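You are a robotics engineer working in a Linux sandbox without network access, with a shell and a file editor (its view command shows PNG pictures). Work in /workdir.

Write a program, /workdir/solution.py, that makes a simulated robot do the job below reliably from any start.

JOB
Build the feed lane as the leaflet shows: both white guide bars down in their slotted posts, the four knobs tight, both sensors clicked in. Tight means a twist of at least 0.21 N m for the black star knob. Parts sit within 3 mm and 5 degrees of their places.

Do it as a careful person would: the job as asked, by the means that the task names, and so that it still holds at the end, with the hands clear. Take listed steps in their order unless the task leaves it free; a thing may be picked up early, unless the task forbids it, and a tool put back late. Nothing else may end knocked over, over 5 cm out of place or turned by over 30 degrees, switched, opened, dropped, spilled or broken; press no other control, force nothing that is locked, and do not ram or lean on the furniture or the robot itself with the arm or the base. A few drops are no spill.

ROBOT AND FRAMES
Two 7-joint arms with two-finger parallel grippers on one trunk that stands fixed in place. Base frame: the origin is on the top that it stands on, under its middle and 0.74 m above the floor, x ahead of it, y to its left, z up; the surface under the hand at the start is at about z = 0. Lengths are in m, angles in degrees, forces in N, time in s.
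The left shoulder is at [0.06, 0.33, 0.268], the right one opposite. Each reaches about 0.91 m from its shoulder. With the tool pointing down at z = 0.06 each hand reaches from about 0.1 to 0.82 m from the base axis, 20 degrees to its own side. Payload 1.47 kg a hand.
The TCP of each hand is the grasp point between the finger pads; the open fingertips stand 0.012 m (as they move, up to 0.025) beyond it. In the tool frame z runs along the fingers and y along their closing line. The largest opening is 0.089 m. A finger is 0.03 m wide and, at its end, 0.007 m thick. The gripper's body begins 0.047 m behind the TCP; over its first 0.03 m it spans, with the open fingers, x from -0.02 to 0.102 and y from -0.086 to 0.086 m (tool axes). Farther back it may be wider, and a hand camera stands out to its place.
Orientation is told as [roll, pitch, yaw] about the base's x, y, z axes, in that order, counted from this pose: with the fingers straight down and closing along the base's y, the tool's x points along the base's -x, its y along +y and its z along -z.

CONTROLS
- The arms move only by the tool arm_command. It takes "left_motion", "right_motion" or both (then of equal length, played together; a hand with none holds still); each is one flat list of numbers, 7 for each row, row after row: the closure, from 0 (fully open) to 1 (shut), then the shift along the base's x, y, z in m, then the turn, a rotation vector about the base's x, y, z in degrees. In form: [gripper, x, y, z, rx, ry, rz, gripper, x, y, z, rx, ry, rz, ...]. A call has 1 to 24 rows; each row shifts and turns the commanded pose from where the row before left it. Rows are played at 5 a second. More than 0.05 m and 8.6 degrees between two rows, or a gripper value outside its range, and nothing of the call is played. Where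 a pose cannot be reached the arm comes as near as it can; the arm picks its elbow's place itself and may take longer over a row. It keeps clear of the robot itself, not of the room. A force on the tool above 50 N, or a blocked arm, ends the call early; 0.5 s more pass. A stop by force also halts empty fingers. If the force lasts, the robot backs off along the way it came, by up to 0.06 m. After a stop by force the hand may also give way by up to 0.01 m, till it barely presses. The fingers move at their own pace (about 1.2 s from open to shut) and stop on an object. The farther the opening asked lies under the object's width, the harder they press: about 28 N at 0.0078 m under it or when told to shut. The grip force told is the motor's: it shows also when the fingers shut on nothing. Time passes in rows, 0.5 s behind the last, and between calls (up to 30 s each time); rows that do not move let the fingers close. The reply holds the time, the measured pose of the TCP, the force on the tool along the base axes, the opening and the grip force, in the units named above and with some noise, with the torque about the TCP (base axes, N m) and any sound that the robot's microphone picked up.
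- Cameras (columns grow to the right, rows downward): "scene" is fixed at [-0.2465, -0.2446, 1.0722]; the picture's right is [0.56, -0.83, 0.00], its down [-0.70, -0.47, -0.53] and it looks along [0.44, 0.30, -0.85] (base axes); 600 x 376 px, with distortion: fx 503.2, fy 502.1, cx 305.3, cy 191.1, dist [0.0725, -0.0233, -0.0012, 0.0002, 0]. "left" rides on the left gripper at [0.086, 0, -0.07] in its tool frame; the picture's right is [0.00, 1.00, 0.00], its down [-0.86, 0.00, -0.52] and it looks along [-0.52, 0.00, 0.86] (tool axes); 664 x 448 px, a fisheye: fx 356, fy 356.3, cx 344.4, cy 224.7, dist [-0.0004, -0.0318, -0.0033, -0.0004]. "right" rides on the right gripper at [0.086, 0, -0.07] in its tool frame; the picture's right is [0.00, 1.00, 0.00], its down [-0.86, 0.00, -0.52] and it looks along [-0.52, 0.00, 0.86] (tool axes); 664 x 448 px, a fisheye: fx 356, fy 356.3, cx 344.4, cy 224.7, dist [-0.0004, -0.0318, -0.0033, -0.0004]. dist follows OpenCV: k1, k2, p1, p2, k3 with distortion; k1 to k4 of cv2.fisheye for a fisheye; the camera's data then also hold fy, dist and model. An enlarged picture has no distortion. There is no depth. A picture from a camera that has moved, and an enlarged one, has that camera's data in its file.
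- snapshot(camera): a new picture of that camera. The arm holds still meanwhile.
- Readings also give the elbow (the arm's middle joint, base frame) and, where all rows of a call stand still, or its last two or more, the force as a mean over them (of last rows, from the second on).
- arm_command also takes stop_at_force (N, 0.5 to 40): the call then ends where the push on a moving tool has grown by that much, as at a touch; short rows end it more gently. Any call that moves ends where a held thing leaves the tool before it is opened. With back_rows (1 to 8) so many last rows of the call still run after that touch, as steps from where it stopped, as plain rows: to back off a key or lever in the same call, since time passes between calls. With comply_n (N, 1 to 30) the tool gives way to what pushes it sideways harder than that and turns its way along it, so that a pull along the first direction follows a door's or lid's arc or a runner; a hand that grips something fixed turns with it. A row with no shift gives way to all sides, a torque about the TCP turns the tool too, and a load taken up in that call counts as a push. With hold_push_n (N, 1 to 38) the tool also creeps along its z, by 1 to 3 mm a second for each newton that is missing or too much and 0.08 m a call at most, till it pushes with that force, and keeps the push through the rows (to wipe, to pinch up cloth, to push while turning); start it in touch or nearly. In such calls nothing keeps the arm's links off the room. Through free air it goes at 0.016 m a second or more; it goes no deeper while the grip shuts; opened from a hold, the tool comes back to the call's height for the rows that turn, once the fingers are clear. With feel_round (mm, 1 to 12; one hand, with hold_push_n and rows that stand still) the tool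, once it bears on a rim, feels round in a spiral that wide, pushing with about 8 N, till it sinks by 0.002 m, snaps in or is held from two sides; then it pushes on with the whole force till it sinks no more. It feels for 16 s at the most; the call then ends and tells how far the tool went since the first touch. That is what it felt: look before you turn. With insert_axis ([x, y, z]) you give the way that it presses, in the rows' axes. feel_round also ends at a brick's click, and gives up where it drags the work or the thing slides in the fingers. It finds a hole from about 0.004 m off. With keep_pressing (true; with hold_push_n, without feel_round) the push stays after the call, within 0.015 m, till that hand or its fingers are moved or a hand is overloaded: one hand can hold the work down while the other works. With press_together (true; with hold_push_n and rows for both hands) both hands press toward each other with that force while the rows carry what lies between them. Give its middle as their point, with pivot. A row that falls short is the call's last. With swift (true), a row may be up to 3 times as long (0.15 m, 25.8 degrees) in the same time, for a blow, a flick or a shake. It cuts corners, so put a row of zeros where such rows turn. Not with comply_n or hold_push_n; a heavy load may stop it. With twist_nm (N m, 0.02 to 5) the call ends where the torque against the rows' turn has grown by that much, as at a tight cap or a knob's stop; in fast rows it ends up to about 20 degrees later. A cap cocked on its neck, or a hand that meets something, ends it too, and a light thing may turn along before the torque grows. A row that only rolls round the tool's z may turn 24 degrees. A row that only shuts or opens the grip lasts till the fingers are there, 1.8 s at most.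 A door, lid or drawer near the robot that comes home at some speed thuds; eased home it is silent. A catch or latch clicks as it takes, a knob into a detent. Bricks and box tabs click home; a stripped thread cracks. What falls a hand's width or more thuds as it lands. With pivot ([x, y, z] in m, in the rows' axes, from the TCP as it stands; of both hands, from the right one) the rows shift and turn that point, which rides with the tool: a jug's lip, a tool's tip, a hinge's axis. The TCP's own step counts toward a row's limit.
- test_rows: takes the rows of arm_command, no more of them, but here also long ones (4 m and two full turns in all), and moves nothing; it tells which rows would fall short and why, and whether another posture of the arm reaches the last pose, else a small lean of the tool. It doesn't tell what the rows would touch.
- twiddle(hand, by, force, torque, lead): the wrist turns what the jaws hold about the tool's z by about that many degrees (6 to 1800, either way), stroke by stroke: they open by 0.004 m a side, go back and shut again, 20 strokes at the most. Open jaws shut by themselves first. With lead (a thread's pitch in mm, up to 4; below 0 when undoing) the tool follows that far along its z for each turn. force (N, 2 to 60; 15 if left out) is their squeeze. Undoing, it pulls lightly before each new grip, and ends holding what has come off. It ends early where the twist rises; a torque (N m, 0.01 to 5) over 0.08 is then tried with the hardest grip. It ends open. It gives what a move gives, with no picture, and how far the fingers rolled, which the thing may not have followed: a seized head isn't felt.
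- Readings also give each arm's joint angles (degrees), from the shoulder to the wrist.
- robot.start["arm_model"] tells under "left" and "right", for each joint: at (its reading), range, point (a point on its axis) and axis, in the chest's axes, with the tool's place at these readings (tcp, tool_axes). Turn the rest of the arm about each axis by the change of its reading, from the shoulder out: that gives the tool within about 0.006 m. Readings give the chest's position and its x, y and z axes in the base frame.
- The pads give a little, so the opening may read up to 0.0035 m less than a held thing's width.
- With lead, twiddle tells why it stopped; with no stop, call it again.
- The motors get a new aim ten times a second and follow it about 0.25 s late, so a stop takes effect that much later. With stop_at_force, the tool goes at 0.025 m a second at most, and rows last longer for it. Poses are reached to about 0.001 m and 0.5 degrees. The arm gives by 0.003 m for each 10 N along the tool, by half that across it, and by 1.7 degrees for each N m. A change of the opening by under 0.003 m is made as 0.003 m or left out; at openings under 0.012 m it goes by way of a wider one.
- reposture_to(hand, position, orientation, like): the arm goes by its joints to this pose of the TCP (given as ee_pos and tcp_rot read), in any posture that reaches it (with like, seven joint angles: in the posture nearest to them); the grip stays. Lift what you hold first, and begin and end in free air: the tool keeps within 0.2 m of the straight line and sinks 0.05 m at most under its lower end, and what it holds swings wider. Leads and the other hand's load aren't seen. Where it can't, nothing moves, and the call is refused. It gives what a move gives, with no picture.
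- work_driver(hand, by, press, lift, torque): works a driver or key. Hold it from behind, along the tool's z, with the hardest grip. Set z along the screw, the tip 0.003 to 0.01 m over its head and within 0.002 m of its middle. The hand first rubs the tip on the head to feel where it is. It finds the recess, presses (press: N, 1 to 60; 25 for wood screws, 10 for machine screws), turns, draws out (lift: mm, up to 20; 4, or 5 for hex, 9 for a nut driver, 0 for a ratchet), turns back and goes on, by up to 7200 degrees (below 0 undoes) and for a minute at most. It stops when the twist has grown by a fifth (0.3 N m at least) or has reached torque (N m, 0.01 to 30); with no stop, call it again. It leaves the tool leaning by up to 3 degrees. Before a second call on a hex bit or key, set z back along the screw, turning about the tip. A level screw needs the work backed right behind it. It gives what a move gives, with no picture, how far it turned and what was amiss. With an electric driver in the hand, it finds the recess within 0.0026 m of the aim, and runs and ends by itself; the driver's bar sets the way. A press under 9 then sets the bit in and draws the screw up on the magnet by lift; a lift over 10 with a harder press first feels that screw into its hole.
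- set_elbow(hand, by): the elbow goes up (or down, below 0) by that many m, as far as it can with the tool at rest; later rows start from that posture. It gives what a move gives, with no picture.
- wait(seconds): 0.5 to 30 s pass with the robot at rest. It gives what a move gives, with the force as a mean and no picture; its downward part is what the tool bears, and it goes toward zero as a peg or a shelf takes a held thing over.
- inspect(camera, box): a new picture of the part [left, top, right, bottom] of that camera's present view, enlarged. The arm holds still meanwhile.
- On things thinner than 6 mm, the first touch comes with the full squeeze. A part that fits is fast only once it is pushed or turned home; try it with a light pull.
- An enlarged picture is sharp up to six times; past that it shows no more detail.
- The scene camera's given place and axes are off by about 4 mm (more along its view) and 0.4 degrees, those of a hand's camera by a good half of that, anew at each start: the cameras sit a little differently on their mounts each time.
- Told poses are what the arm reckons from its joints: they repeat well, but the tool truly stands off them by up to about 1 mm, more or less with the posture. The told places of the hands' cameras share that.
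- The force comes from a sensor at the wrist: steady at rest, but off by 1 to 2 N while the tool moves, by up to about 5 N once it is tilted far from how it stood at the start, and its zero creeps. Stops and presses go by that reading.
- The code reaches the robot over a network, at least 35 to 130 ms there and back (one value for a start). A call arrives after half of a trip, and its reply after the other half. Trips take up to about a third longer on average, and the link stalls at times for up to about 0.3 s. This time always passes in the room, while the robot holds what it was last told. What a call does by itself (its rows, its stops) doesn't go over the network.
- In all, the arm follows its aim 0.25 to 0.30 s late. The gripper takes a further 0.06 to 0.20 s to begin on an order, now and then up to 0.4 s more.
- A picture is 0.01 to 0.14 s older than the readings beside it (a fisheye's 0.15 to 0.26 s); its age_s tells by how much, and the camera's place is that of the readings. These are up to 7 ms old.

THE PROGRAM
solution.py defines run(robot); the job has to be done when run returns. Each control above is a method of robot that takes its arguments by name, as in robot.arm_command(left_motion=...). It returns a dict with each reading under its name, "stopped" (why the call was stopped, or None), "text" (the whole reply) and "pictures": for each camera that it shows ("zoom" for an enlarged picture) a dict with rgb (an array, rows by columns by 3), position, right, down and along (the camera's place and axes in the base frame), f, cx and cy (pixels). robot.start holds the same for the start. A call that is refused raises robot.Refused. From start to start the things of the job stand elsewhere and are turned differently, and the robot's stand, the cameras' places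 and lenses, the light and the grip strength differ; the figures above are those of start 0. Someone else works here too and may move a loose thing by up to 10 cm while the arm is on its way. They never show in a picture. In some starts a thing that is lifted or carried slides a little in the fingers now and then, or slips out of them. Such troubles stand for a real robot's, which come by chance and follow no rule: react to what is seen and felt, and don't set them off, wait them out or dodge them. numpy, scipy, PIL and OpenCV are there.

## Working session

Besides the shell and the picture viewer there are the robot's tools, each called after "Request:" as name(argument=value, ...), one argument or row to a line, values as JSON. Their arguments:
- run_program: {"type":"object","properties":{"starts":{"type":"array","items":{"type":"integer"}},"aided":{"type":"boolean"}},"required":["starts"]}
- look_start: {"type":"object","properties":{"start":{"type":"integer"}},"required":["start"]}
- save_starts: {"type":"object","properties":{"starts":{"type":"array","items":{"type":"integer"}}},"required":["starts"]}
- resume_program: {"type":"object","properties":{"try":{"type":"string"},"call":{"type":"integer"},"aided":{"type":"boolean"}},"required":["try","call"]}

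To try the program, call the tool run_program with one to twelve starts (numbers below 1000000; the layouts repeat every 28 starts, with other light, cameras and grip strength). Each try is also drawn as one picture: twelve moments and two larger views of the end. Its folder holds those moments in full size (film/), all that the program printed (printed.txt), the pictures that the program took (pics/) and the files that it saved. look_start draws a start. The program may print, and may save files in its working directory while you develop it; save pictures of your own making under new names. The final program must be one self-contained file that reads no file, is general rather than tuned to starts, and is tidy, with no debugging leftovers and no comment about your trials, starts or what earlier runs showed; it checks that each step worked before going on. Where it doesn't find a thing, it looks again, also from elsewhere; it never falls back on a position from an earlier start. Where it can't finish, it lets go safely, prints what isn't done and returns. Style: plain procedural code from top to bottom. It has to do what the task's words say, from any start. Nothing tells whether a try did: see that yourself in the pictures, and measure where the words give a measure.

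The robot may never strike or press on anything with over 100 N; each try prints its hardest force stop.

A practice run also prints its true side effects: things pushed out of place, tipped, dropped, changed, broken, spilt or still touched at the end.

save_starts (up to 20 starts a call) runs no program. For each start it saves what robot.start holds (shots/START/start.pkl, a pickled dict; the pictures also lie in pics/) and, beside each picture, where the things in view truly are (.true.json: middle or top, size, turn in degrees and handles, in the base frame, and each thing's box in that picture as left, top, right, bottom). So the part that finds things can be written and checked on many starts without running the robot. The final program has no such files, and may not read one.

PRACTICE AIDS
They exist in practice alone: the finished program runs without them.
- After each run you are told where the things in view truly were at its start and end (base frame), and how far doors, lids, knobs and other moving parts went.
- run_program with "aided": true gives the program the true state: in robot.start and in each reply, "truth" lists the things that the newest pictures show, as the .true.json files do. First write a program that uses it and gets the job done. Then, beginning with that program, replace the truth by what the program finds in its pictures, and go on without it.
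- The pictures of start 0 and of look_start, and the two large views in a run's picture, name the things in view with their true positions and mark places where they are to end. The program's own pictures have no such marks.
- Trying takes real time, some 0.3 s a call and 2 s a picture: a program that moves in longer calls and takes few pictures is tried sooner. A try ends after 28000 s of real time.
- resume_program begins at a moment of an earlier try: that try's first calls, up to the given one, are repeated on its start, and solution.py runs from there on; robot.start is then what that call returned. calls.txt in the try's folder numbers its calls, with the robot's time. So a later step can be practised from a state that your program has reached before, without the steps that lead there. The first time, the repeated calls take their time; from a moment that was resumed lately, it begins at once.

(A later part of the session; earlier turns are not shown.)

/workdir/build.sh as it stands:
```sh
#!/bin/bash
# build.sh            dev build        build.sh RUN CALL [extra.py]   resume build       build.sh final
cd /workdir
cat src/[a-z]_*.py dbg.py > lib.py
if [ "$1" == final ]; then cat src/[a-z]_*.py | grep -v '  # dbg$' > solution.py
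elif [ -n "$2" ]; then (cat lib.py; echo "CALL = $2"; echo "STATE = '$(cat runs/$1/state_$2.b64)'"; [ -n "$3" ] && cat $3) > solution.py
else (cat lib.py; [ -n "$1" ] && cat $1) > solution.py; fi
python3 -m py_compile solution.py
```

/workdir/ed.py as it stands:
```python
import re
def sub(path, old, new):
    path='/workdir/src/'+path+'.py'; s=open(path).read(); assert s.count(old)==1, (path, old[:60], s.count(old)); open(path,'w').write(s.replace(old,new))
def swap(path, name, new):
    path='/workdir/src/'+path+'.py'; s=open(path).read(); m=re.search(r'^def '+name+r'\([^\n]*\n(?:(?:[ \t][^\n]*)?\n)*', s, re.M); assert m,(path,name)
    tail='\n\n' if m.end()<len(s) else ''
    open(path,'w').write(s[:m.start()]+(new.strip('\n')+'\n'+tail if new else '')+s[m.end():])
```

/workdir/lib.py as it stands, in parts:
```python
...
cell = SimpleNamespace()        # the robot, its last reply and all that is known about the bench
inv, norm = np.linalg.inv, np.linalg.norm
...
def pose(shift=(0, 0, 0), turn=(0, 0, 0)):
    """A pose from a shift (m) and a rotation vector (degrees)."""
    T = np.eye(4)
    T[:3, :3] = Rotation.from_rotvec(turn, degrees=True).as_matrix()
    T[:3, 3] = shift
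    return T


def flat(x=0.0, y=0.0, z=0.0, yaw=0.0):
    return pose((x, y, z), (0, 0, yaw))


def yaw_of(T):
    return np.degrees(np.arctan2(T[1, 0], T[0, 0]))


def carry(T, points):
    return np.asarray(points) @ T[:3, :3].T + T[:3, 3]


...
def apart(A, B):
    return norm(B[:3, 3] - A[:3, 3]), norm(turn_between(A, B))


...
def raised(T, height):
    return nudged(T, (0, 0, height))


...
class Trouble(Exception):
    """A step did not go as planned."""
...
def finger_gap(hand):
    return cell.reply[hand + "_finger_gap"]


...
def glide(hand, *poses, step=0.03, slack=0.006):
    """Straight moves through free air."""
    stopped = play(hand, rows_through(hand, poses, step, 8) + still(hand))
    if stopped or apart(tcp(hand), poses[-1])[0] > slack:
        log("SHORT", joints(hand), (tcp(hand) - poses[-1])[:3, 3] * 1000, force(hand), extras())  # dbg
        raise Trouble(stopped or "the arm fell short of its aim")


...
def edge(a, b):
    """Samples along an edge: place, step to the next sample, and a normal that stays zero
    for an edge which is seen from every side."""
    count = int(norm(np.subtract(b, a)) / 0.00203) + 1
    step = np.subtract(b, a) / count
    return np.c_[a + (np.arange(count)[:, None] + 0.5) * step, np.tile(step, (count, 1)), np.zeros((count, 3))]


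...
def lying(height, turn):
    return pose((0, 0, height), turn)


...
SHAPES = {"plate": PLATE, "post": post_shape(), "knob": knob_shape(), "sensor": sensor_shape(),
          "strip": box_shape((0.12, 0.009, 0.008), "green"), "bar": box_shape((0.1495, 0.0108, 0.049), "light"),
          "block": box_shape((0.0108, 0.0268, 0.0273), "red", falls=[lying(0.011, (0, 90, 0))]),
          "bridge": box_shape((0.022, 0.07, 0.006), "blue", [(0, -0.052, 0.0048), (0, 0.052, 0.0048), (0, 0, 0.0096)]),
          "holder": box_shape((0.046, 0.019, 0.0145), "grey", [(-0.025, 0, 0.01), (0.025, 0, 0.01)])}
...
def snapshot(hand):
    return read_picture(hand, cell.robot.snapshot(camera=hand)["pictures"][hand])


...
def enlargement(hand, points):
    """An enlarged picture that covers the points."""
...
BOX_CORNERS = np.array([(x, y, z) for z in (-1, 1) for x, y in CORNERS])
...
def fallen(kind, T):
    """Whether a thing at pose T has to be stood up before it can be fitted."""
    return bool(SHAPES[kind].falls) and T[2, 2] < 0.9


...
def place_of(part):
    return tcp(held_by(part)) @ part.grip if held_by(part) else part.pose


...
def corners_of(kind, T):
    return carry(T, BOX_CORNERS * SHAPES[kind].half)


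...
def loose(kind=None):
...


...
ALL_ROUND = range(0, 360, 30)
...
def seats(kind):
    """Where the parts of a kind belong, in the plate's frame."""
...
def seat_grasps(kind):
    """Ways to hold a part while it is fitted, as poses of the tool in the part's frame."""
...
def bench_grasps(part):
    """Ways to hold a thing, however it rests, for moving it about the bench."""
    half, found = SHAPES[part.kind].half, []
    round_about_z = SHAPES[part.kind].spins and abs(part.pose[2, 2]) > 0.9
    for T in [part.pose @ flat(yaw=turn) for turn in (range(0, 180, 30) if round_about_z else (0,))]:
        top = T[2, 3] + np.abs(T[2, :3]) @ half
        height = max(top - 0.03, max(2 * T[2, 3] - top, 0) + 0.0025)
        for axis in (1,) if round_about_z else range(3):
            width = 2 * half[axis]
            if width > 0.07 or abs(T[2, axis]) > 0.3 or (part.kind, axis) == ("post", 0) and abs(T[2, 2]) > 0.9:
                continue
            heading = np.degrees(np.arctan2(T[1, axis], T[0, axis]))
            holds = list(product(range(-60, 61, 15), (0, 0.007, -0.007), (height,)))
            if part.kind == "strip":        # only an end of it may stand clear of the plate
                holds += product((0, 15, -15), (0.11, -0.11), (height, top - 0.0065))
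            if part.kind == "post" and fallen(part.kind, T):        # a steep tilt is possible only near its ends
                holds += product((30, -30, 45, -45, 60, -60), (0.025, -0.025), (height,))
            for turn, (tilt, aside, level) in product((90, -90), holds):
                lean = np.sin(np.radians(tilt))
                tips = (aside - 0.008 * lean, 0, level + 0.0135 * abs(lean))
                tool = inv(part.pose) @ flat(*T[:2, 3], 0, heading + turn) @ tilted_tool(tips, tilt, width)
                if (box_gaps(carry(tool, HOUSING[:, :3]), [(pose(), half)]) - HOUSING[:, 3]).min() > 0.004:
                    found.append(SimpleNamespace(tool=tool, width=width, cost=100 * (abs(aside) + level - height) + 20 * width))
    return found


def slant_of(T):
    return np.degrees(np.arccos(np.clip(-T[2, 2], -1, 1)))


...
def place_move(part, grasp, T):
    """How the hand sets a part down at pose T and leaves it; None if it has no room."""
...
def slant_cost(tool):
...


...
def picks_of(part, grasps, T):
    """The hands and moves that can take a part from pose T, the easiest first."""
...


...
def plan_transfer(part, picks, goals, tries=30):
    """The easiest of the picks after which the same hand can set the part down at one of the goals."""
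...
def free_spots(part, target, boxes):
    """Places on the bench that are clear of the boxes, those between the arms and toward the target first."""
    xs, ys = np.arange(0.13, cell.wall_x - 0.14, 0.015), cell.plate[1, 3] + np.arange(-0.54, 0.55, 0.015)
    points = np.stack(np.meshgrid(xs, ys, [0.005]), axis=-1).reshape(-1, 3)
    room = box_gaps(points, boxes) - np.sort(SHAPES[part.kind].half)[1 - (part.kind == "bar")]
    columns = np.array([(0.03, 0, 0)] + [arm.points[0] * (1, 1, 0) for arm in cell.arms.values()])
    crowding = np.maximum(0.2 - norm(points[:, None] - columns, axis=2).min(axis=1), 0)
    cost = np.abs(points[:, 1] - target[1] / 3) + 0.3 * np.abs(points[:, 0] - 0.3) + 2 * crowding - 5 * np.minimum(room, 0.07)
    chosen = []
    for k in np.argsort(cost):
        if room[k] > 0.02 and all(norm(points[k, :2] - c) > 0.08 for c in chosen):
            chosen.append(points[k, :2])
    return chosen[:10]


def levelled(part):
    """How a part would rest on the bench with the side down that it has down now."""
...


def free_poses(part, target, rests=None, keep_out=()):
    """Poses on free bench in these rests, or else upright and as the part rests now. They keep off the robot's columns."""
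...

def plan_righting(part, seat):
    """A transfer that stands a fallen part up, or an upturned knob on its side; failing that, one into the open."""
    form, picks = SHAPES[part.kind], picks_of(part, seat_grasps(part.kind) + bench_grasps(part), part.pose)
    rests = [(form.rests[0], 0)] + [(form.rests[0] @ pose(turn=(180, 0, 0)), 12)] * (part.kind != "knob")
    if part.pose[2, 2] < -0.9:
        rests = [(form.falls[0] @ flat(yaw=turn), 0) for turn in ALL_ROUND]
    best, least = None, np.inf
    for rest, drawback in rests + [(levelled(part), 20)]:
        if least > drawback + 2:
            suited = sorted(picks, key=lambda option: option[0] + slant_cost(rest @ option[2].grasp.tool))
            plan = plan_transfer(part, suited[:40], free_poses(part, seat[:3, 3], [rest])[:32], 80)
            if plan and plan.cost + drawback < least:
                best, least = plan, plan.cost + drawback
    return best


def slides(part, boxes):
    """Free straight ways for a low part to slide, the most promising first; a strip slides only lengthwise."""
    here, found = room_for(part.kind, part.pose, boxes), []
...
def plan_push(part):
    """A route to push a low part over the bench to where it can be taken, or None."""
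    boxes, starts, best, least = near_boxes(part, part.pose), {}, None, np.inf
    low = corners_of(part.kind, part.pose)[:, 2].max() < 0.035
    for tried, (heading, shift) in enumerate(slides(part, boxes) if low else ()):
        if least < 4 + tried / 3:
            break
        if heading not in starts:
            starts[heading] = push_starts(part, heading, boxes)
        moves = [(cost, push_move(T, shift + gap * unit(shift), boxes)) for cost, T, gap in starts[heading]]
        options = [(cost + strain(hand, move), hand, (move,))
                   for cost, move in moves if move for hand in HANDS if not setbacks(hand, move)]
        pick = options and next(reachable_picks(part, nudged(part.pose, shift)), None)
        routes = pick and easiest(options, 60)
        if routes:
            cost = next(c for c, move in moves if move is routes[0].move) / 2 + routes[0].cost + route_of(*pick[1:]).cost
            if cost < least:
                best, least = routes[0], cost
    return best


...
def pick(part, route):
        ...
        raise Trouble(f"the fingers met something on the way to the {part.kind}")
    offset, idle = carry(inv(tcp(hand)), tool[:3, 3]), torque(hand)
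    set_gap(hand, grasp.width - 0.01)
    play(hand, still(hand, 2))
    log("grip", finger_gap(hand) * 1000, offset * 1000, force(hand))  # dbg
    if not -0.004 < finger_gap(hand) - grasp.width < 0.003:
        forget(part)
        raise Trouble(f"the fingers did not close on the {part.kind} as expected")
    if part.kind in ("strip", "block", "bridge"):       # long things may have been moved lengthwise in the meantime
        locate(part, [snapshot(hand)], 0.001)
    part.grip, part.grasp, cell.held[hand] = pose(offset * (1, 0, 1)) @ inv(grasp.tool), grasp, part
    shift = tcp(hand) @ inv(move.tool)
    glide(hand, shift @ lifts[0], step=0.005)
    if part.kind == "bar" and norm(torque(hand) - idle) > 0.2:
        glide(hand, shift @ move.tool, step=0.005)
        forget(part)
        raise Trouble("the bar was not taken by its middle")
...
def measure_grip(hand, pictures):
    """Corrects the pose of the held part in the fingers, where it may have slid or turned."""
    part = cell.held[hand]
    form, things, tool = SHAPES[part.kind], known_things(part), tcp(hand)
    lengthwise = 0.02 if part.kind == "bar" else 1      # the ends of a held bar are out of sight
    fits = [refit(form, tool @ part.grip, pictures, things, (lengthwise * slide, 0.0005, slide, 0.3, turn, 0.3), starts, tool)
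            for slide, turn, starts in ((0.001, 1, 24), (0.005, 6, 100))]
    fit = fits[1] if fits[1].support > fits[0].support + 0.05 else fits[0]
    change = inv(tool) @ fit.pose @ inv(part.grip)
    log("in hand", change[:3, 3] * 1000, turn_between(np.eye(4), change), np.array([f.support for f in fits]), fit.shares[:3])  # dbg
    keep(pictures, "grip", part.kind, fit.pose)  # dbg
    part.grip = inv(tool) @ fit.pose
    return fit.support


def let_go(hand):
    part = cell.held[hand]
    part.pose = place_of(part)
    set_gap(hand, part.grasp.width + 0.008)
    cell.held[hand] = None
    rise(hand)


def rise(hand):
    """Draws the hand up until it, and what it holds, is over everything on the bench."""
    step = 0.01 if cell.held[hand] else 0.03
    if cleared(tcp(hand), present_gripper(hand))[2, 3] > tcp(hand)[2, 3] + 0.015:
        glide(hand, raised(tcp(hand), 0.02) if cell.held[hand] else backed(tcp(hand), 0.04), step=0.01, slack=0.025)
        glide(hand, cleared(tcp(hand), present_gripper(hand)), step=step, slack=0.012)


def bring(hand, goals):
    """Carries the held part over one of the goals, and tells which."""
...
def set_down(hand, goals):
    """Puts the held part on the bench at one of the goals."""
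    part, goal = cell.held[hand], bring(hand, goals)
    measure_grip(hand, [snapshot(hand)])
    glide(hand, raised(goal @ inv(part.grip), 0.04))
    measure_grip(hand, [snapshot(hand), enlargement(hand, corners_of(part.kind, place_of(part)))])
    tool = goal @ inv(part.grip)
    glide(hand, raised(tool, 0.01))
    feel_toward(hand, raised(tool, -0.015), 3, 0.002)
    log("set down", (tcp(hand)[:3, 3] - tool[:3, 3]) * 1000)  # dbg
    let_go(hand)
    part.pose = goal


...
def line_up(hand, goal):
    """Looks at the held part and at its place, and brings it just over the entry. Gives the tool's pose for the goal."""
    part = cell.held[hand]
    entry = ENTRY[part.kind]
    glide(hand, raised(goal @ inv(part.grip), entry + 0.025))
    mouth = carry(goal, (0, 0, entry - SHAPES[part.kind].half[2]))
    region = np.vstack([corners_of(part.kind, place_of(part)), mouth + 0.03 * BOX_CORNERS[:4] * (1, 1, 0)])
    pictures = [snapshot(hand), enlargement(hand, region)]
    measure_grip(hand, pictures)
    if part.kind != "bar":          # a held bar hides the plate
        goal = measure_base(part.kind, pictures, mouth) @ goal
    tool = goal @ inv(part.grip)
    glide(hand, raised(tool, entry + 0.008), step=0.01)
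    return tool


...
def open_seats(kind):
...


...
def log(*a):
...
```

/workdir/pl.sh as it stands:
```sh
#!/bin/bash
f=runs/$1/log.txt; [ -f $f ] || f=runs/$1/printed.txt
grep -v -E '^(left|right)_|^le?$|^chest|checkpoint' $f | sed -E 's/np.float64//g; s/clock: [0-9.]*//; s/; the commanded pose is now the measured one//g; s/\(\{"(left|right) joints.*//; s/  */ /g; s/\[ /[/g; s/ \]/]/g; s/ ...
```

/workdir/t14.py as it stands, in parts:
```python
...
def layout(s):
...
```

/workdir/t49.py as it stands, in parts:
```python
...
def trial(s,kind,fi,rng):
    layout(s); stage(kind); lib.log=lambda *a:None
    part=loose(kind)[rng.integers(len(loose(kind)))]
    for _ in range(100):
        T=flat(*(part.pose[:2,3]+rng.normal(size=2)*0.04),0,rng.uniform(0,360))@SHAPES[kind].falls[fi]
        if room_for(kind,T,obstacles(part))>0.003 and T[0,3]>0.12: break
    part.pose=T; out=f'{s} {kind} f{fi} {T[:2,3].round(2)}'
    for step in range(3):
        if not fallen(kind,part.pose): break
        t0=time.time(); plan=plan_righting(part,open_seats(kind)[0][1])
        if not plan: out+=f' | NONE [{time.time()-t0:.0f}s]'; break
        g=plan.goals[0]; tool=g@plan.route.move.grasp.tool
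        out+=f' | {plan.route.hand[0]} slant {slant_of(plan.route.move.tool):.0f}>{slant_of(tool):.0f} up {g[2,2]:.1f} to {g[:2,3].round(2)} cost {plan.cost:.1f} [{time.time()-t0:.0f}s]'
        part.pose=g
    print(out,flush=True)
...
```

```bash
cd /workdir && cat > p1.py <<'EOF'
from ed import *
swap('h_plan','plan_righting','''
def plan_righting(part, seat):
    """A transfer that stands a fallen part up; failing that, one that lays it in the open with its top to one side,
    where the hand can come at it. An upturned knob is first laid on its side."""
    form, picks = SHAPES[part.kind], picks_of(part, seat_grasps(part.kind) + bench_grasps(part), part.pose)
    rests = [(form.rests[0], 0)]
    if part.pose[2, 2] < -0.9:
        rests = [(form.falls[0] @ flat(yaw=turn), 0) for turn in ALL_ROUND]
    best, least = None, np.inf
    for rest, drawback in rests + [(levelled(part), 12)]:
        if least > drawback + 2:
            suited = sorted(picks, key=lambda option: option[0] + slant_cost(rest @ option[2].grasp.tool))
            goals = [T for T in free_poses(part, seat[:3, 3], [rest]) if abs(T[0, 2]) < 0.4]
            plan = plan_transfer(part, suited[:40], goals[:32], 80)
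            if plan and plan.cost + drawback < least:
                best, least = plan, plan.cost + drawback
    return best
''')
sub('h_plan','.max() < 0.035','.max() < 0.043')
EOF
python3 p1.py && ./build.sh && export OMP_NUM_THREADS=1; (timeout 550 python3 t49.py 1 0 3 5 > o1.txt 2>&1 &  timeout 550 python3 t49.py 2 8 11 14 > o2.txt 2>&1; wait); cat o1.txt o2.txt | cut -c1-200 | grep -E '\|.*\||NONE'
```

```text
0 knob f1 [0.13 0.05] | NONE [0s]
0 knob f2 [0.23 0.61] | l slant 45>45 up 0.0 to [ 0.34 -0.07] cost 0.7 [4s] | r slant 45>45 up 1.0 to [ 0.34 -0.07] cost 0.8 [4s]
0 post f1 [0.13 0.49] | l slant 30>30 up 0.0 to [0.39 0.11] cost 1.9 [6s] | l slant 45>45 up 1.0 to [0.39 0.11] cost 0.5 [5s]
0 block f0 [0.28 0.57] | l slant 0>0 up 0.0 to [0.39 0.11] cost 0.0 [4s] | l slant 45>45 up 1.0 to [0.39 0.11] cost 0.0 [3s]
3 knob f2 [0.25 0.64] | l slant 45>45 up 0.0 to [ 0.39 -0.09] cost 0.3 [10s] | r slant 15>15 up -0.0 to [ 0.39 -0.09] cost 0.2 [5s] | r slant 45>45 up 1.0 to [ 0.39 -0.09] cost 0.4 [5s]
3 post f0 [ 0.13 -0.1 ] | l slant 0>0 up -0.0 to [0.39 0.15] cost 0.9 [5s] | l slant 45>45 up 1.0 to [0.39 0.15] cost 0.1 [4s]
3 post f1 [0.16 0.09] | NONE [0s]
3 post f2 [0.13 0.2 ] | NONE [0s]
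3 block f0 [0.17 0.51] | l slant 0>0 up -0.0 to [ 0.45 -0.24] cost 2.4 [7s] | r slant 30>60 up 1.0 to [ 0.45 -0.24] cost 1.1 [7s]
5 knob f2 [0.36 0.16] | l slant 30>60 up 0.0 to [ 0.45 -0.1 ] cost 1.7 [5s] | r slant 45>45 up 1.0 to [ 0.45 -0.1 ] cost 0.3 [3s]
5 post f0 [0.45 0.04] | NONE [0s]
5 block f0 [ 0.14 -0.18] | l slant 0>0 up 0.0 to [ 0.45 -0.1 ] cost 0.7 [7s] | r slant 45>45 up 1.0 to [ 0.45 -0.1 ] cost 0.9 [3s]
8 knob f0 [ 0.12 -0.33] | NONE [0s]
8 knob f2 [ 0.13 -0.43] | r slant 45>45 up 0.0 to [ 0.45 -0.13] cost 0.6 [3s] | r slant 45>45 up 1.0 to [ 0.45 -0.13] cost 0.3 [3s]
8 block f0 [0.49 0.22] | l slant 0>0 up 0.0 to [ 0.45 -0.13] cost 0.0 [5s] | r slant 45>45 up 1.0 to [ 0.45 -0.13] cost 0.0 [2s]
11 knob f2 [0.47 0.16] | r slant 45>45 up 0.0 to [ 0.45 -0.1 ] cost 1.1 [5s] | r slant 45>45 up 1.0 to [ 0.45 -0.1 ] cost 0.3 [3s]
11 post f1 [ 0.16 -0.49] | r slant 15>15 up 0.0 to [ 0.45 -0.1 ] cost 10.6 [2s] | r slant 30>60 up 1.0 to [ 0.45 -0.1 ] cost 0.8 [11s]
11 block f0 [0.56 0.13] | l slant 0>0 up 0.0 to [ 0.45 -0.1 ] cost 0.8 [6s] | r slant 45>45 up 1.0 to [ 0.45 -0.1 ] cost 0.0 [5s]
14 knob f0 [0.12 0.02] | r slant 15>15 up -0.0 to [ 0.45 -0.14] cost 5.1 [11s] | r slant 45>45 up 1.0 to [ 0.45 -0.14] cost 0.3 [2s]
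14 knob f2 [ 0.46 -0.74] | r slant 30>60 up 0.0 to [ 0.45 -0.14] cost 0.5 [3s] | r slant 45>45 up 1.0 to [ 0.45 -0.14] cost 0.0 [2s]
14 post f2 [ 0.13 -0.47] | r slant 15>15 up -0.0 to [ 0.45 -0.14] cost 2.8 [3s] | r slant 45>45 up 1.0 to [ 0.45 -0.14] cost 0.2 [4s]
14 block f0 [ 0.15 -0.31] | NONE [0s]
```

```bash
cd /workdir && for d in runs/021_* runs/023_* runs/020_*; do [ -f $d/log.txt ] && echo -n "${d:5} " && grep -E ' grip ' $d/log.txt | awk '{ if ($4<19.5 && $4>12) printf "%s ", $4}' && echo; done; grep -h 'in hand' runs/021_*/log.txt runs/023_*/log.txt | sed -E 's/  +/ /g; s/\[ /[/g' | awk -F'[][]' '{split($6,a," "); if (a[2]>6 || a[2]<-6) print}' | cut -c1-150
```

```text
021_start1 18.0 18.0 
021_start12 18.0 18.0 
021_start13 18.1 18.1 
021_start14 17.8 17.8 
021_start15 18.0 16.1 16.1 16.1 18.0 
021_start16 18.0 
021_start17 18.0 18.0 
021_start18 17.9 17.9 
021_start19 17.9 17.9 
021_start28 18.0 18.0 
021_start6 17.9 
021_start7 18.0 18.0 
023_start13 18.1 18.1 
023_start16 18.0 18.0 18.0 
023_start17 18.0 18.0 
023_start19 17.9 17.9 17.9 
023_start6 17.9 17.9 17.9 17.9 
023_start7 18.0 18.0 
020_start28 
[796 2147s] in hand [-2.68 -0.61 0.17] [0.03 8.09 0.05] [0.545 0.698] [0.781 0.607 0.778]
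[799 2150s] in hand [2.74 0.33 0.02] [-0.08 -8.77 -0.12] [0.511 0.701] [0.759 0.724 0.755]
[166 254s] in hand [0. -0.2 -1.9] [-0.05 -18.73 0.17] [0.135 0.734] [0.992 0.812 0.812]
[180 275s] in hand [0. -0.07 2.5 ] [-0.06 18.82 0.18] [0.1 0.788] [0.999 0.867 0.867]
[189 290s] in hand [0. -0.32 -10.11] [-0.03 -11.2 -0.03] [0.191 0.911] [0.998 0.91 0.91 ]
[255 402s] in hand [-0. 0.013 -1.336] [-0.01 -18.96 0.07] [0.407 0.789] [0.992 0.848 0.838]
```

```bash
cd /workdir && ./pl.sh 021_start15 | grep -v -E ' new ' | head -70; grep -l -E '\[796 2147s\]' runs/021_*/log.txt
```

```text
[19 21s] mount left [1.78 -1.32 1.01] [.285 -.25 .] 4
[40 57s] mount right [.417 1.02 -1.456] [.286 -.25 .] 4
[106 148s] sure [.381 -.435 .013] [-.04 .999 .] 1.181 .471
[111 152s] sure [.28 -.684 .013] [.689 .725 -.001] 1.147 .54
[111 152s] plan strip right [.449 -.272 .008] 1 .05 1.089
[117 161s] locate strip [1.032 .22 -.058] [-.003 -0 -.03] .829 [.745 .861] [.359 .128 .776]
[119 164s] locate strip [-.172 -.082 .158] [-.08 .004 .019] .799 [.53 .858] [.097 .052 .345]
[123 170s] grip 18.0 [-.184 -.245 -.3] [.08 .3 .09]
[124 170s] locate strip [-.487 .622 -.286] [.032 -.005 -.202] .733 [.397 .834] [.107 .093 .445]
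[126 171s] <arm_command stopped: stopped in row 5 (right hand): the held thing left the tool>
[126 172s] SHORT [30.7 -4.2 -16.4 139.8 -1.9 44.1 -72.6] [-.17 -.29 -94.92] [.2 0 -.2] {'topped in row 5 (right hand)': 'the held thing left the tool'}
[126 172s] Trouble: stopped in row 5 (right hand): the held thing left the tool.
[146 195s] plan strip right [.401 -.224 .008] 1 .019 1.091
[150 199s] locate strip [.071 .371 -.156] [.008 -.001 .132] .833 [.767 .878] [.359 .128 .794]
[152 201s] locate strip [-.595 -.509 .188] [-.093 .011 .014] .772 [.415 .863] [.103 .053 .349]
[154 204s] Trouble: the fingers met something on the way to the strip.
[191 251s] plan strip right [.433 -.262 .008] 1 .045 1.87
[197 258s] locate strip [.172 -1.475 .333] [.038 -.001 .026] .471 [.607 .45] [.387 .177 .844]
[199 260s] locate strip [1.311 .571 1.459] [.084 -.007 .209] .464 [.401 .446] [.129 .068 .431]
[203 266s] grip 16.1 [.006 -.255 -.251] [.35 .27 .31]
[204 266s] locate strip [-.01 -1.54 -.46] [.02 .009 -.32] .46 [.387 .478] [.132 .129 .619]
[211 274s] in hand [-.86 -.41 10.14] [.035 .121 .213] [.414 .553] [.592 .584 .66]
[211 274s] base [-.048 .801 .364] [-.137 .054 .074] .57 [.101 .084 .118]
[213 278s] sank -4.25 [.2 .3 .2]
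[214 279s] pressed 5 [-.64 .67 2.91] 
[214 279s] at [.47 .18 -4.95]
[223 286s] base [-.39 .603 .028] [-.048 -.001 .023] .7 [.07 .114 .246]
[223 286s] base [-.225 .61 .273] [-.072 .058 -.084] .677 [.156 .16 .283]
[223 286s] seat strip [-.38 -1.27 4.64] [-1.481 -1.318 -.109] .508 [.116 .166 .263]
[223 286s] Trouble: the strip does not sit right.
[225 289s] plan strip right [.305 -.252 .024] 1 1.98 2.27
[230 296s] locate strip [2.76 1 3.67] [.776 -.046 -.079] .74 [.83 .763] [.33 .52 1.83]
[232 299s] locate strip [-.47 -.32 -5.72] [2.73 .45 .17] .671 [.55 .849] [.11 .299 .749]
[236 304s] grip 16.1 [-.588 -.024 -.307] [.12 .39 .42]
[237 304s] locate strip [.61 .63 -6.9] [-2.01 -1.75 -.05] .767 [.882 .742] [.159 .45 1.021]
[244 311s] in hand [3.52 -.49 12.25] [.04 -4.02 .12] [.412 .663] [.684 .642 .838]
[244 311s] base [-.796 .47 .404] [-.024 -.01 .066] .683 [.096 .108 .114]
[246 316s] sank -8.45 [.3 .2 .8]
[247 317s] pressed 5 [-.23 .48 3.23] 
[247 317s] at [.48 .09 -8.45]
[256 325s] base [-.765 -.092 .018] [-.029 -.018 -.005] .595 [.067 .139 .25]
[256 325s] base [-.965 .804 -.298] [-.012 .027 .008] .601 [.153 .167 .271]
[256 325s] seat strip [-.01 .46 4.63] [-1.167 .051 .069] .427 [.133 .241 .306]
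[256 325s] Trouble: the strip does not sit right.
[258 328s] plan strip right [.306 -.25 .024] 1 1.168 2.08
[262 332s] locate strip [1.34 1.16 6.41] [.306 -.179 -.123] .797 [.816 .829] [.32 .52 1.76]
[264 334s] locate strip [-.14 -.57 -2.53] [-.627 .725 .101] .76 [.737 .819] [.091 .341 .475]
[268 340s] grip 16.1 [-.444 -.213 .652] [.23 .46 .49]
[269 340s] locate strip [.36 .84 -11.81] [1.47 -2.56 -.13] .748 [.777 .782] [.186 .446 .962]
[276 347s] in hand [2.58 -.6 14.31] [.05 -2.14 .19] [.431 .554] [.657 .58 .483]
[276 347s] base [-1.204 .414 .414] [-.037 -.007 .059] .678 [.095 .108 .11]
[278 351s] sank -7.25 [.1 0 .5]
[279 352s] pressed 5 [-.89 .58 4.51] 
[279 352s] at [.88 .12 -7.45]
[288 359s] base [-.974 -.033 .218] [-.014 -.009 -.045] .581 [.072 .129 .242]
[288 359s] base [-.869 .708 -.391] [-.018 0 -.01] .641 [.149 .161 .266]
[288 359s] seat strip [-.308 -1.269 .361] [-1.418 -.049 .077] .527 [.149 .2 .315]
[288 359s] plan strip left [.401 -.223 .008] 0 .02 .0
[296 373s] locate strip [-.618 1.218 -.368] [.019 -.002 .089] .826 [.726 .873] [.36 .127 .783]
[298 376s] locate strip [.03 -.149 -.364] [-.037 .003 .049] .766 [.38 .859] [.114 .053 .344]
[302 381s] grip 18.0 [-.344 -.049 -.11] [.23 0 -.19]
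[303 381s] locate strip [-.565 .615 .49] [.039 -.004 .108] .718 [.426 .809] [.112 .096 .43]
[310 389s] in hand [-.547 -.535 -.288] [.054 .179 .042] [.636 .638] [.455 .68 .697]
[310 389s] base [-1.062 .485 .276] [-.047 -.086 .119] .516 [.106 .1 .106]
[312 393s] sank -.145 [0 .5 .1]
[313 394s] pressed 5 [-.46 1.93 3.45] 
[313 394s] at [-.323 -.039 -.245]
[320 406s] STRAYED left [71 -.9 9.8 60.1 8 40.4 157.3] [103.2 -50.06 24.35 50.08 10.23 50.89 164.35] [38.5 -37.3 -54.7 48.5 141.7 95 154.9] .245
[320 406s] again left [160 25 0 50 0 60 159.3] [38.5 -37.3 -54.7 48.5 141.7 95 154.9] .8 79.1
[333 421s] base [-1.133 .022 .415] [-.011 -.006 -.012] .533 [.071 .119 .228]
runs/021_start7/log.txt
```

```bash
cd /workdir && cat > p1.py <<'EOF'
from ed import *
sub('f_find','return bool(SHAPES[kind].falls) and T[2, 2] < 0.9','return kind != "sensor" and T[2, 2] < 0.9')
sub('h_plan','''            if part.kind == "strip":        # only an end of it may stand clear of the plate
                holds += product((0, 15, -15), (0.11, -0.11), (height, top - 0.0065))
''','''            if part.kind == "strip":        # only an end of it may stand clear of the plate; rolling it takes a shallow hold
                holds += product((0, 15, -15), (0, 0.11, -0.11), (height, top - 0.0065))
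''')
swap('h_plan','plan_righting','''
def plan_righting(part, seat):
    """A transfer that stands a fallen part up; failing that, one that lays it in the open with its top to one side,
    where the hand can come at it. An upturned knob is first laid on its side; a strip is tipped over its edge."""
    form, picks = SHAPES[part.kind], picks_of(part, seat_grasps(part.kind) + bench_grasps(part), part.pose)
    rests = form.rests
    if part.kind == "strip":
        rests = [lying(0.014, (37 * np.sign(part.pose[2, 1]), 0, 0))]
    elif part.pose[2, 2] < -0.9:
        rests = [form.falls[0] @ flat(yaw=turn) for turn in ALL_ROUND]
    best, least = None, np.inf
    for rest, drawback in [(rest, 0) for rest in rests] + [(levelled(part), 12)]:
        if least > drawback + 2:
            suited = sorted(picks, key=lambda option: option[0] + slant_cost(rest @ option[2].grasp.tool))
            goals = [T for T in free_poses(part, seat[:3, 3], [rest]) if T[2, 2] > 0.7 or abs(T[0, 2]) < 0.4]
            plan = plan_transfer(part, suited[:40], goals[:32], 80)
            if plan and plan.cost + drawback < least:
                best, least = plan, plan.cost + drawback
    return best
''')
sub('i_work','''    if part.kind in ("strip", "block", "bridge"):''','''    if part.kind == "strip" and abs(finger_gap(hand) - grasp.width) > 0.001:        # it is 2 mm wider than high
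        part.pose = part.pose @ pose(turn=(-90 if fallen(part.kind, part.pose) else 90, 0, 0))
        raise Trouble("the strip lies on another side than it seemed")
    if part.kind in ("strip", "block", "bridge"):''')
sub('i_work','''    part.grip = inv(tool) @ fit.pose
    return fit.support
''','''    part.grip = inv(tool) @ fit.pose


def hover(hand, goal, height, more=()):
    """Holds the part that high over the goal, and measures how it sits in the fingers from pictures that also cover
    more points; gives the pictures. If it has turned far, the arm's way is planned anew."""
    part = cell.held[hand]
    for _ in range(3):
        glide(hand, raised(goal @ inv(part.grip), height))
        pictures = [snapshot(hand), enlargement(hand, np.vstack([corners_of(part.kind, place_of(part)), *more]))]
        measure_grip(hand, pictures)
        if apart(inv(part.grip), part.grasp.tool)[1] < 10:
            return pictures
        log("turned in the fingers")  # dbg
        part.grasp = SimpleNamespace(tool=inv(part.grip), width=part.grasp.width)
        rise(hand)
        bring(hand, [goal])
    raise Trouble(f"the {part.kind} keeps turning in the fingers")
''')
sub('i_work','''    measure_grip(hand, [snapshot(hand)])
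    glide(hand, raised(goal @ inv(part.grip), 0.04))
    measure_grip(hand, [snapshot(hand), enlargement(hand, corners_of(part.kind, place_of(part)))])
''','''    for height in (place_of(part)[2, 3] - goal[2, 3], 0.04):
        hover(hand, goal, height)
''')
sub('i_work','''    glide(hand, raised(goal @ inv(part.grip), entry + 0.025))
    mouth = carry(goal, (0, 0, entry - SHAPES[part.kind].half[2]))
    region = np.vstack([corners_of(part.kind, place_of(part)), mouth + 0.03 * BOX_CORNERS[:4] * (1, 1, 0)])
    pictures = [snapshot(hand), enlargement(hand, region)]
    measure_grip(hand, pictures)
''','''    mouth = carry(goal, (0, 0, entry - SHAPES[part.kind].half[2]))
    pictures = hover(hand, goal, entry + 0.025, mouth + 0.03 * BOX_CORNERS[:4] * (1, 1, 0))
''')
EOF
python3 p1.py && ./build.sh && cat > t50.py <<'EOF'
from t14 import *
for s in map(int,sys.argv[1:]):
    layout(s); lib.log=lambda *a:None
    for part in loose('strip'):
        part.pose=flat(*part.pose[:2,3],0.009,yaw_of(part.pose))@pose(turn=(90,0,0))
        t0=time.time(); plan=plan_righting(part,open_seats('strip')[0][1])
        if not plan: print(s,'NONE',part.pose[:3,3]); continue
        g=plan.goals[0]; tool=g@plan.route.move.grasp.tool
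        print(s,f'{plan.route.hand[0]} slant {slant_of(plan.route.move.tool):.0f}>{slant_of(tool):.0f} up {g[2,2]:.1f} to {g[:2,3].round(2)} yaw {yaw_of(g):.0f} cost {plan.cost:.1f} grasp {plan.route.move.grasp.tool[:3,3]} [{time.time()-t0:.0f}s]')
EOF
export OMP_NUM_THREADS=1; (timeout 550 python3 t50.py 0 3 5 15 > o1.txt 2>&1 &  timeout 550 python3 t50.py 8 11 14 1 > o2.txt 2>&1; wait); cat o1.txt o2.txt
```

```text
0 l slant 15>54 up 0.8 to [ 0.19 -0.19] yaw 0 cost 1.0 grasp [-0.004  0.03   0.   ] [2s]
0 r slant 0>53 up 0.8 to [ 0.19 -0.19] yaw 0 cost 0.0 grasp [ 0.     0.027 -0.   ] [2s]
3 l slant 0>53 up 0.8 to [ 0.43 -0.22] yaw 0 cost 0.0 grasp [-0.     0.027  0.   ] [4s]
3 l slant 0>53 up 0.8 to [ 0.43 -0.22] yaw 0 cost 0.0 grasp [-0.     0.027  0.   ] [4s]
5 l slant 0>53 up 0.8 to [ 0.42 -0.13] yaw 90 cost 0.0 grasp [0.    0.027 0.   ] [2s]
5 l slant 0>0 up 0.0 to [0.58 0.18] yaw -173 cost 0.0 grasp [0.    0.018 0.   ] [3s]
15 NONE [ 0.449 -0.272  0.009]
15 NONE [ 0.401 -0.224  0.009]
8 NONE [ 0.397 -0.177  0.009]
8 r slant 0>0 up 0.0 to [0.28 0.22] yaw -175 cost 0.0 grasp [0.    0.018 0.   ] [2s]
11 r slant 0>0 up 0.0 to [0.24 0.23] yaw -170 cost 0.0 grasp [-0.     0.018  0.   ] [3s]
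11 NONE [ 0.396 -0.132  0.009]
14 r slant 0>53 up 0.8 to [0.3  0.11] yaw 0 cost 0.0 grasp [-0.     0.027 -0.   ] [4s]
14 r slant 15>54 up 0.8 to [0.3  0.11] yaw 0 cost 0.4 grasp [-0.004  0.03   0.   ] [3s]
1 l slant 0>53 up 0.8 to [ 0.46 -0.06] yaw 90 cost 1.6 grasp [0.    0.027 0.   ] [3s]
1 l slant 0>53 up 0.8 to [ 0.42 -0.04] yaw 90 cost 1.6 grasp [0.    0.027 0.   ] [3s]
```

```bash
cd /workdir && cat > t51.py <<'EOF'
from t14 import *
for s in map(int,sys.argv[1:]):
    layout(s); lib.log=lambda *a:None
    for part in loose('strip'):
        part.pose=flat(*part.pose[:2,3],0.009,yaw_of(part.pose))@pose(turn=(90,0,0))
        picks=picks_of(part, seat_grasps(part.kind) + bench_grasps(part), part.pose)
        rest=lying(0.014, (37 * np.sign(part.pose[2, 1]), 0, 0))
        goals=free_poses(part,open_seats('strip')[0][1][:3,3],[rest])
        print(s,part.pose[:2,3],len(picks),len(goals),[ (round(p[2].grasp.tool[0,3],3),round(p[2].grasp.tool[1,3],3)) for p in picks[:8]],[g[:2,3].round(2).tolist() for g in goals[::2]])
        print('   places',sum(place_move(part,p[2].grasp,g) is not None for p in picks for g in goals[:8]))
EOF
python3 t51.py 15 8 11 5 | sed 's/np.float64//g'
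```

```text
15 [ 0.449 -0.272] 97 8 [((-0.0), (0.018)), ((-0.0), (0.018)), ((-0.0), (0.018)), ((-0.0), (0.018)), ((-0.007), (0.018)), ((0.007), (0.018)), ((-0.007), (0.018)), ((0.007), (0.018))] [[0.3, -0.01], [0.3, 0.18], [0.46, -0.21], [0.51, 0.2]]
   places 31
15 [ 0.401 -0.224] 108 8 [((0.0), (0.018)), ((0.0), (0.018)), ((0.0), (0.018)), ((0.0), (0.018)), ((0.007), (0.018)), ((0.007), (0.018)), ((0.0), (0.027)), ((0.0), (0.027))] [[0.3, -0.01], [0.3, 0.18], [0.4, -0.16], [0.51, 0.2]]
   places 46
8 [ 0.397 -0.177] 106 2 [((-0.0), (0.018)), ((-0.0), (0.018)), ((0.0), (0.018)), ((0.0), (0.018)), ((0.007), (0.018)), ((0.007), (0.018)), ((-0.0), (0.027)), ((0.0), (0.027))] [[0.4, -0.11]]
   places 0
8 [ 0.458 -0.206] 106 2 [((0.0), (0.018)), ((0.0), (0.018)), ((0.0), (0.018)), ((0.0), (0.018)), ((-0.007), (0.018)), ((0.007), (0.018)), ((-0.007), (0.018)), ((0.007), (0.018))] [[0.46, -0.16]]
   places 0
11 [ 0.469 -0.157] 115 8 [((-0.0), (0.018)), ((-0.0), (0.018)), ((0.0), (0.018)), ((0.0), (0.018)), ((-0.007), (0.018)), ((0.007), (0.018)), ((-0.007), (0.018)), ((0.007), (0.018))] [[0.46, -0.06], [0.46, -0.15], [0.24, 0.23], [0.58, 0.21]]
   places 48
11 [ 0.396 -0.132] 118 6 [((0.0), (0.018)), ((0.0), (0.018)), ((0.0), (0.018)), ((0.0), (0.018)), ((0.0), (0.018)), ((0.0), (0.018)), ((0.007), (0.018)), ((0.007), (0.018))] [[0.4, -0.04], [0.24, 0.23], [0.58, 0.21]]
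   places 48
5 [ 0.411 -0.15 ] 105 6 [((-0.0), (0.018)), ((-0.0), (0.018)), ((0.0), (0.018)), ((0.0), (0.018)), ((-0.007), (0.018)), ((0.007), (0.018)), ((-0.007), (0.018)), ((0.007), (0.018))] [[0.42, -0.13], [0.58, 0.18], [0.31, 0.27]]
   places 27
5 [ 0.466 -0.137] 101 6 [((-0.0), (0.018)), ((-0.0), (0.018)), ((0.0), (0.018)), ((0.0), (0.018)), ((-0.007), (0.018)), ((0.007), (0.018)), ((-0.007), (0.018)), ((0.007), (0.018))] [[0.58, 0.18], [0.46, -0.13], [0.31, 0.27]]
   places 27
```

```bash
cd /workdir && cat > t50.py <<'EOF'
from t14 import *
for s in map(int,sys.argv[1:]):
  for k in (0,1):
    layout(s); lib.log=lambda *a:None
    part,o=loose('strip')[k],loose('strip')[1-k]; o.pose=cell.plate@seats('strip')[0]; o.seat=0
    part.pose=flat(*part.pose[:2,3],0.009,yaw_of(part.pose))@pose(turn=(90,0,0)); print(s,end=' ')
    for _ in range(3):
        t0=time.time(); plan=plan_righting(part,open_seats('strip')[0][1])
        if not plan: print('NONE',part.pose[:3,3],end=''); break
        g=plan.goals[0]; tool=g@plan.route.move.grasp.tool
        print(f'| {plan.route.hand[0]} slant {slant_of(plan.route.move.tool):.0f}>{slant_of(tool):.0f} up {g[2,2]:.1f} to {g[:2,3].round(2)} yaw {yaw_of(g):.0f} cost {plan.cost:.1f} [{time.time()-t0:.0f}s]',end='')
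        part.pose=g
        if g[2,2]>.7: break
    print()
EOF
export OMP_NUM_THREADS=1; (timeout 550 python3 t50.py 0 3 5 15 6 16 19 > o1.txt 2>&1 &  timeout 550 python3 t50.py 8 11 14 1 2 9 10 > o2.txt 2>&1; wait); cat o1.txt o2.txt
```

```text
0 | l slant 15>54 up 0.8 to [0.39 0.2 ] yaw 90 cost 1.0 [2s]
0 | r slant 0>53 up 0.8 to [0.39 0.2 ] yaw 90 cost 0.0 [2s]
3 | l slant 0>53 up 0.8 to [0.39 0.24] yaw 90 cost 0.0 [4s]
3 | l slant 0>53 up 0.8 to [0.39 0.24] yaw 90 cost 0.0 [4s]
5 | l slant 0>53 up 0.8 to [ 0.45 -0.15] yaw 90 cost 0.0 [2s]
5 | l slant 0>0 up 0.0 to [0.58 0.18] yaw -173 cost 0.0 [3s]| l slant 0>53 up 0.8 to [ 0.45 -0.15] yaw 90 cost 0.0 [2s]
15 NONE [ 0.449 -0.272  0.009]
15 NONE [ 0.401 -0.224  0.009]
6 NONE [ 0.384 -0.238  0.009]
6 | r slant 15>54 up 0.8 to [0.21 0.11] yaw 45 cost 0.3 [3s]
16 | l slant 15>54 up 0.8 to [0.45 0.15] yaw 90 cost 0.1 [2s]
16 | l slant 15>54 up 0.8 to [0.45 0.15] yaw 90 cost 1.4 [1s]
19 | l slant 15>54 up 0.8 to [0.45 0.24] yaw 90 cost 2.5 [4s]
19 | r slant 15>54 up 0.8 to [0.45 0.24] yaw 90 cost 1.3 [2s]
8 NONE [ 0.397 -0.177  0.009]
8 | r slant 0>0 up 0.0 to [0.28 0.22] yaw -175 cost 0.0 [1s]| r slant 0>0 up 0.0 to [0.28 0.22] yaw -175 cost 0.0 [6s]| r slant 0>0 up 0.0 to [0.28 0.22] yaw -175 cost 0.0 [6s]
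11 | r slant 0>0 up 0.0 to [0.24 0.23] yaw -170 cost 0.0 [2s]| r slant 0>0 up 0.0 to [0.24 0.23] yaw -170 cost 0.0 [3s]| r slant 0>0 up 0.0 to [0.24 0.23] yaw -170 cost 0.0 [3s]
11 NONE [ 0.396 -0.132  0.009]
14 | r slant 0>53 up 0.8 to [0.3  0.11] yaw 0 cost 0.0 [4s]
14 | r slant 15>54 up 0.8 to [0.3  0.11] yaw 0 cost 0.3 [3s]
1 | l slant 0>53 up 0.8 to [ 0.45 -0.04] yaw 90 cost 1.6 [3s]
1 | l slant 0>53 up 0.8 to [ 0.45 -0.04] yaw 90 cost 1.6 [3s]
2 | l slant 0>53 up 0.8 to [ 0.39 -0.17] yaw 90 cost 0.0 [2s]
2 | l slant 0>53 up 0.8 to [ 0.39 -0.17] yaw 90 cost 0.0 [2s]
Traceback (most recent call last):
  File "/workdir/t50.py", line 5, in <module>
    part,o=loose('strip')[k],loose('strip')[1-k]; o.pose=cell.plate@seats('strip')[0]; o.seat=0
                             ~~~~~~~~~~~~~~^^^^^
IndexError: list index out of range
```

```bash
cd /workdir && cat > p1.py <<'EOF'
from ed import *
sub('h_plan','''    chosen = []
    for k in np.argsort(cost):
        if room[k] > 0.02 and all(norm(points[k, :2] - c) > 0.08 for c in chosen):
            chosen.append(points[k, :2])
    return chosen[:10]
''','''    chosen, (spacing, count) = [], (0.04, 80) if part.kind == "strip" else (0.08, 10)       # a strip fits at few of them
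    for k in np.argsort(cost):
        if room[k] > 0.02 and len(chosen) < count and all(norm(points[k, :2] - c) > spacing for c in chosen):
            chosen.append(points[k, :2])
    return chosen
''')
EOF
python3 p1.py && ./build.sh && export OMP_NUM_THREADS=1; (timeout 550 python3 t50.py 5 15 6 7 12 > o1.txt 2>&1 &  timeout 550 python3 t50.py 8 11 10 13 17 18 > o2.txt 2>&1; wait); cat o1.txt o2.txt
```

```text
5 | l slant 0>53 up 0.8 to [ 0.45 -0.15] yaw 90 cost 0.0 [7s]
5 | r slant 0>53 up 0.8 to [ 0.45 -0.15] yaw 90 cost 0.1 [6s]
15 | r slant 15>54 up 0.8 to [ 0.45 -0.13] yaw 90 cost 1.7 [7s]
15 | l slant 15>54 up 0.8 to [ 0.45 -0.13] yaw 90 cost 0.0 [9s]
6 NONE [ 0.384 -0.238  0.009]
6 | r slant 0>53 up 0.8 to [ 0.13 -0.11] yaw 90 cost 1.0 [7s]
7 | r slant 0>53 up 0.8 to [ 0.13 -0.11] yaw 90 cost 0.8 [7s]
7 | r slant 0>53 up 0.8 to [ 0.13 -0.11] yaw 90 cost 0.8 [7s]
12 | l slant 0>53 up 0.8 to [ 0.45 -0.02] yaw 90 cost 0.0 [4s]
12 | l slant 0>53 up 0.8 to [ 0.45 -0.02] yaw 90 cost 0.0 [6s]
8 | l slant 0>53 up 0.8 to [ 0.45 -0.11] yaw 90 cost 0.2 [8s]
8 | r slant 15>54 up 0.8 to [ 0.45 -0.11] yaw 90 cost 2.4 [7s]
11 | r slant 15>54 up 0.8 to [ 0.45 -0.04] yaw 90 cost 1.6 [7s]
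11 | l slant 0>53 up 0.8 to [ 0.45 -0.04] yaw 90 cost 0.0 [7s]
Traceback (most recent call last):
  File "/workdir/t50.py", line 5, in <module>
    part,o=loose('strip')[k],loose('strip')[1-k]; o.pose=cell.plate@seats('strip')[0]; o.seat=0
                             ~~~~~~~~~~~~~~^^^^^
IndexError: list index out of range
```

```bash
cd /workdir && ./pl.sh 023_start13 | grep -v -E ' new | base | locate | in hand | at \[| pressed' | head -50; cat t41.py; python3 t41.py 13
```

```text
[17 19s] mount left [-.05 2.72 -1.75] [.286 -.149 .] 4
[38 60s] mount right [-1.04 1.85 -1.68] [.286 -.15 .] 4
[77 116s] sure [.37 -.554 .013] [.129 .992 -.] 1.097 .566
[81 120s] sure [.172 -.318 .013] [.657 .754 .001] 1.156 .373
[81 120s] plan strip right [.458 -.159 .008] 1 .025 .0
[93 138s] grip 18.1 [.044 .034 -.111] [.5 -.08 .]
[103 150s] sank 5.57 [.4 .6 -.1]
[114 168s] seat strip [.132 -.591 .004] [.007 -1.129 -.249] .746 [.122 .169 .218]
[114 168s] plan strip right [.394 -.11 .008] 0 .055 .176
[124 180s] grip 18.1 [.223 -.065 -.233] [.27 .08 -.16]
[134 192s] sank 4.96 [.6 .2 -.3]
[145 218s] seat strip [.556 -.686 .059] [.014 -1.15 .079] .743 [.123 .168 .217]
[145 218s] ahead sensor [.172 -.318 .013]
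[145 218s] relay bar right [.28 -.395 .049] [.445 -.135 .049] .4 2.11
[155 261s] grip 21.9 [.493 .094 .227] [.37 -.49 -.13]
[165 274s] set down [-.33 -.123 -.459]
[168 279s] ahead sensor [.172 -.318 .013]
[179 324s] grip 27.5 [.301 -.059 -.849] [-.14 .15 .15]
[183 329s] <heard thud >
[190 338s] DROP knob [.478 .231] [.517 .166 .014] 29.0 90 [.032, .028, .024] [.0, .028]
[206 355s] grip 34.0 [-.235 .14 .489] [-1 -.02 .43]
[211 362s] <heard thud >
[216 369s] DROP post [.264 .29] [.283 .375 .02] -117.0 90 [.04, .034, .105] [.0, .04]
[231 388s] grip 30.8 [.008 .513 -.25] [.44 .01 -.1]
[235 393s] <heard thud >
[242 402s] DROP knob [.349 -.451] [.399 -.463 .012] 94.0 180 [.032, .028, .024] [.0, .024]
[257 420s] grip 31.6 [-.04 -.221 -.198] [.17 .04 -.03]
[262 426s] <heard thud >
[269 435s] DROP not in view knob [.253 -.567 .]
[281 452s] grip 21.9 [-.182 -.347 .437] [-.14 .09 .46]
[286 458s] <heard thud >
[291 464s] DROP block [.538 .149] [.575 .177 .027] 129.0 90 [.022, .054, .055] [.0, .054]
[306 480s] grip 34.0 [-.253 -.106 .267] [-.41 .38 -.2]
[311 487s] <heard thud >
[316 493s] DROP post [.266 -.483] [.324 -.417 .02] 167.0 90 [.04, .034, .105] [.0, .04]
[332 511s] grip 34.0 [.29 -.069 -.27] [-.29 .07 -.27]
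[336 517s] <heard thud >
[341 522s] DROP post [.171 -.015] [.172 -.014 .052] 7.0 0 [.04, .034, .105] [.0, .105]
[359 545s] grip 30.5 [-.206 .499 -.29] [.37 -.25 -.22]
[364 552s] <heard thud >
[374 567s] DROP not in view knob [.229 .201 .]
[374 567s] end 578 s real 96 s cpu
from t14 import *
ims=[]
for s in map(int,sys.argv[1:]):
    if s<14: layout(s)
    else:
        fake(0); plate,parts=pickle.load(open(f'layouts/{s}.pkl','rb')); set_plate(plate); cell.parts=parts
    im=np.full((480,700,3),200,np.uint8); y0=cell.plate[1,3]
    def px(p): p=np.atleast_2d(p); return np.c_[350-(p[:,1]-y0)*600, 440-p[:,0]*600]
    for T,h in cell.fixed: cv2.polylines(im,[cv2.convexHull(px(carry(T,BOX_CORNERS*h)).astype(np.int32))],True,(0,0,0),1)
    for p in cell.parts:
        cv2.fillConvexPoly(im,cv2.convexHull(px(corners_of(p.kind,p.pose)).astype(np.int32)),dict(strip=(0,150,0),bar=(255,255,255),post=(255,255,200),knob=(0,0,0),sensor=(255,120,0),bridge=(0,0,255),block=(255,0,0),holder=(120,120,120))[p.kind])
    for c,r in (((.06,.33),.074),((.06,-.33),.074),((0,0),.054)): cv2.circle(im,tuple(px(np.array(c))[0].astype(int).tolist()),int(r*600),(60,60,60),2)
    cv2.putText(im,str(s),(5,20),0,.7,(255,0,0),2); ims.append(im)
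show(ims,cols=2)
```

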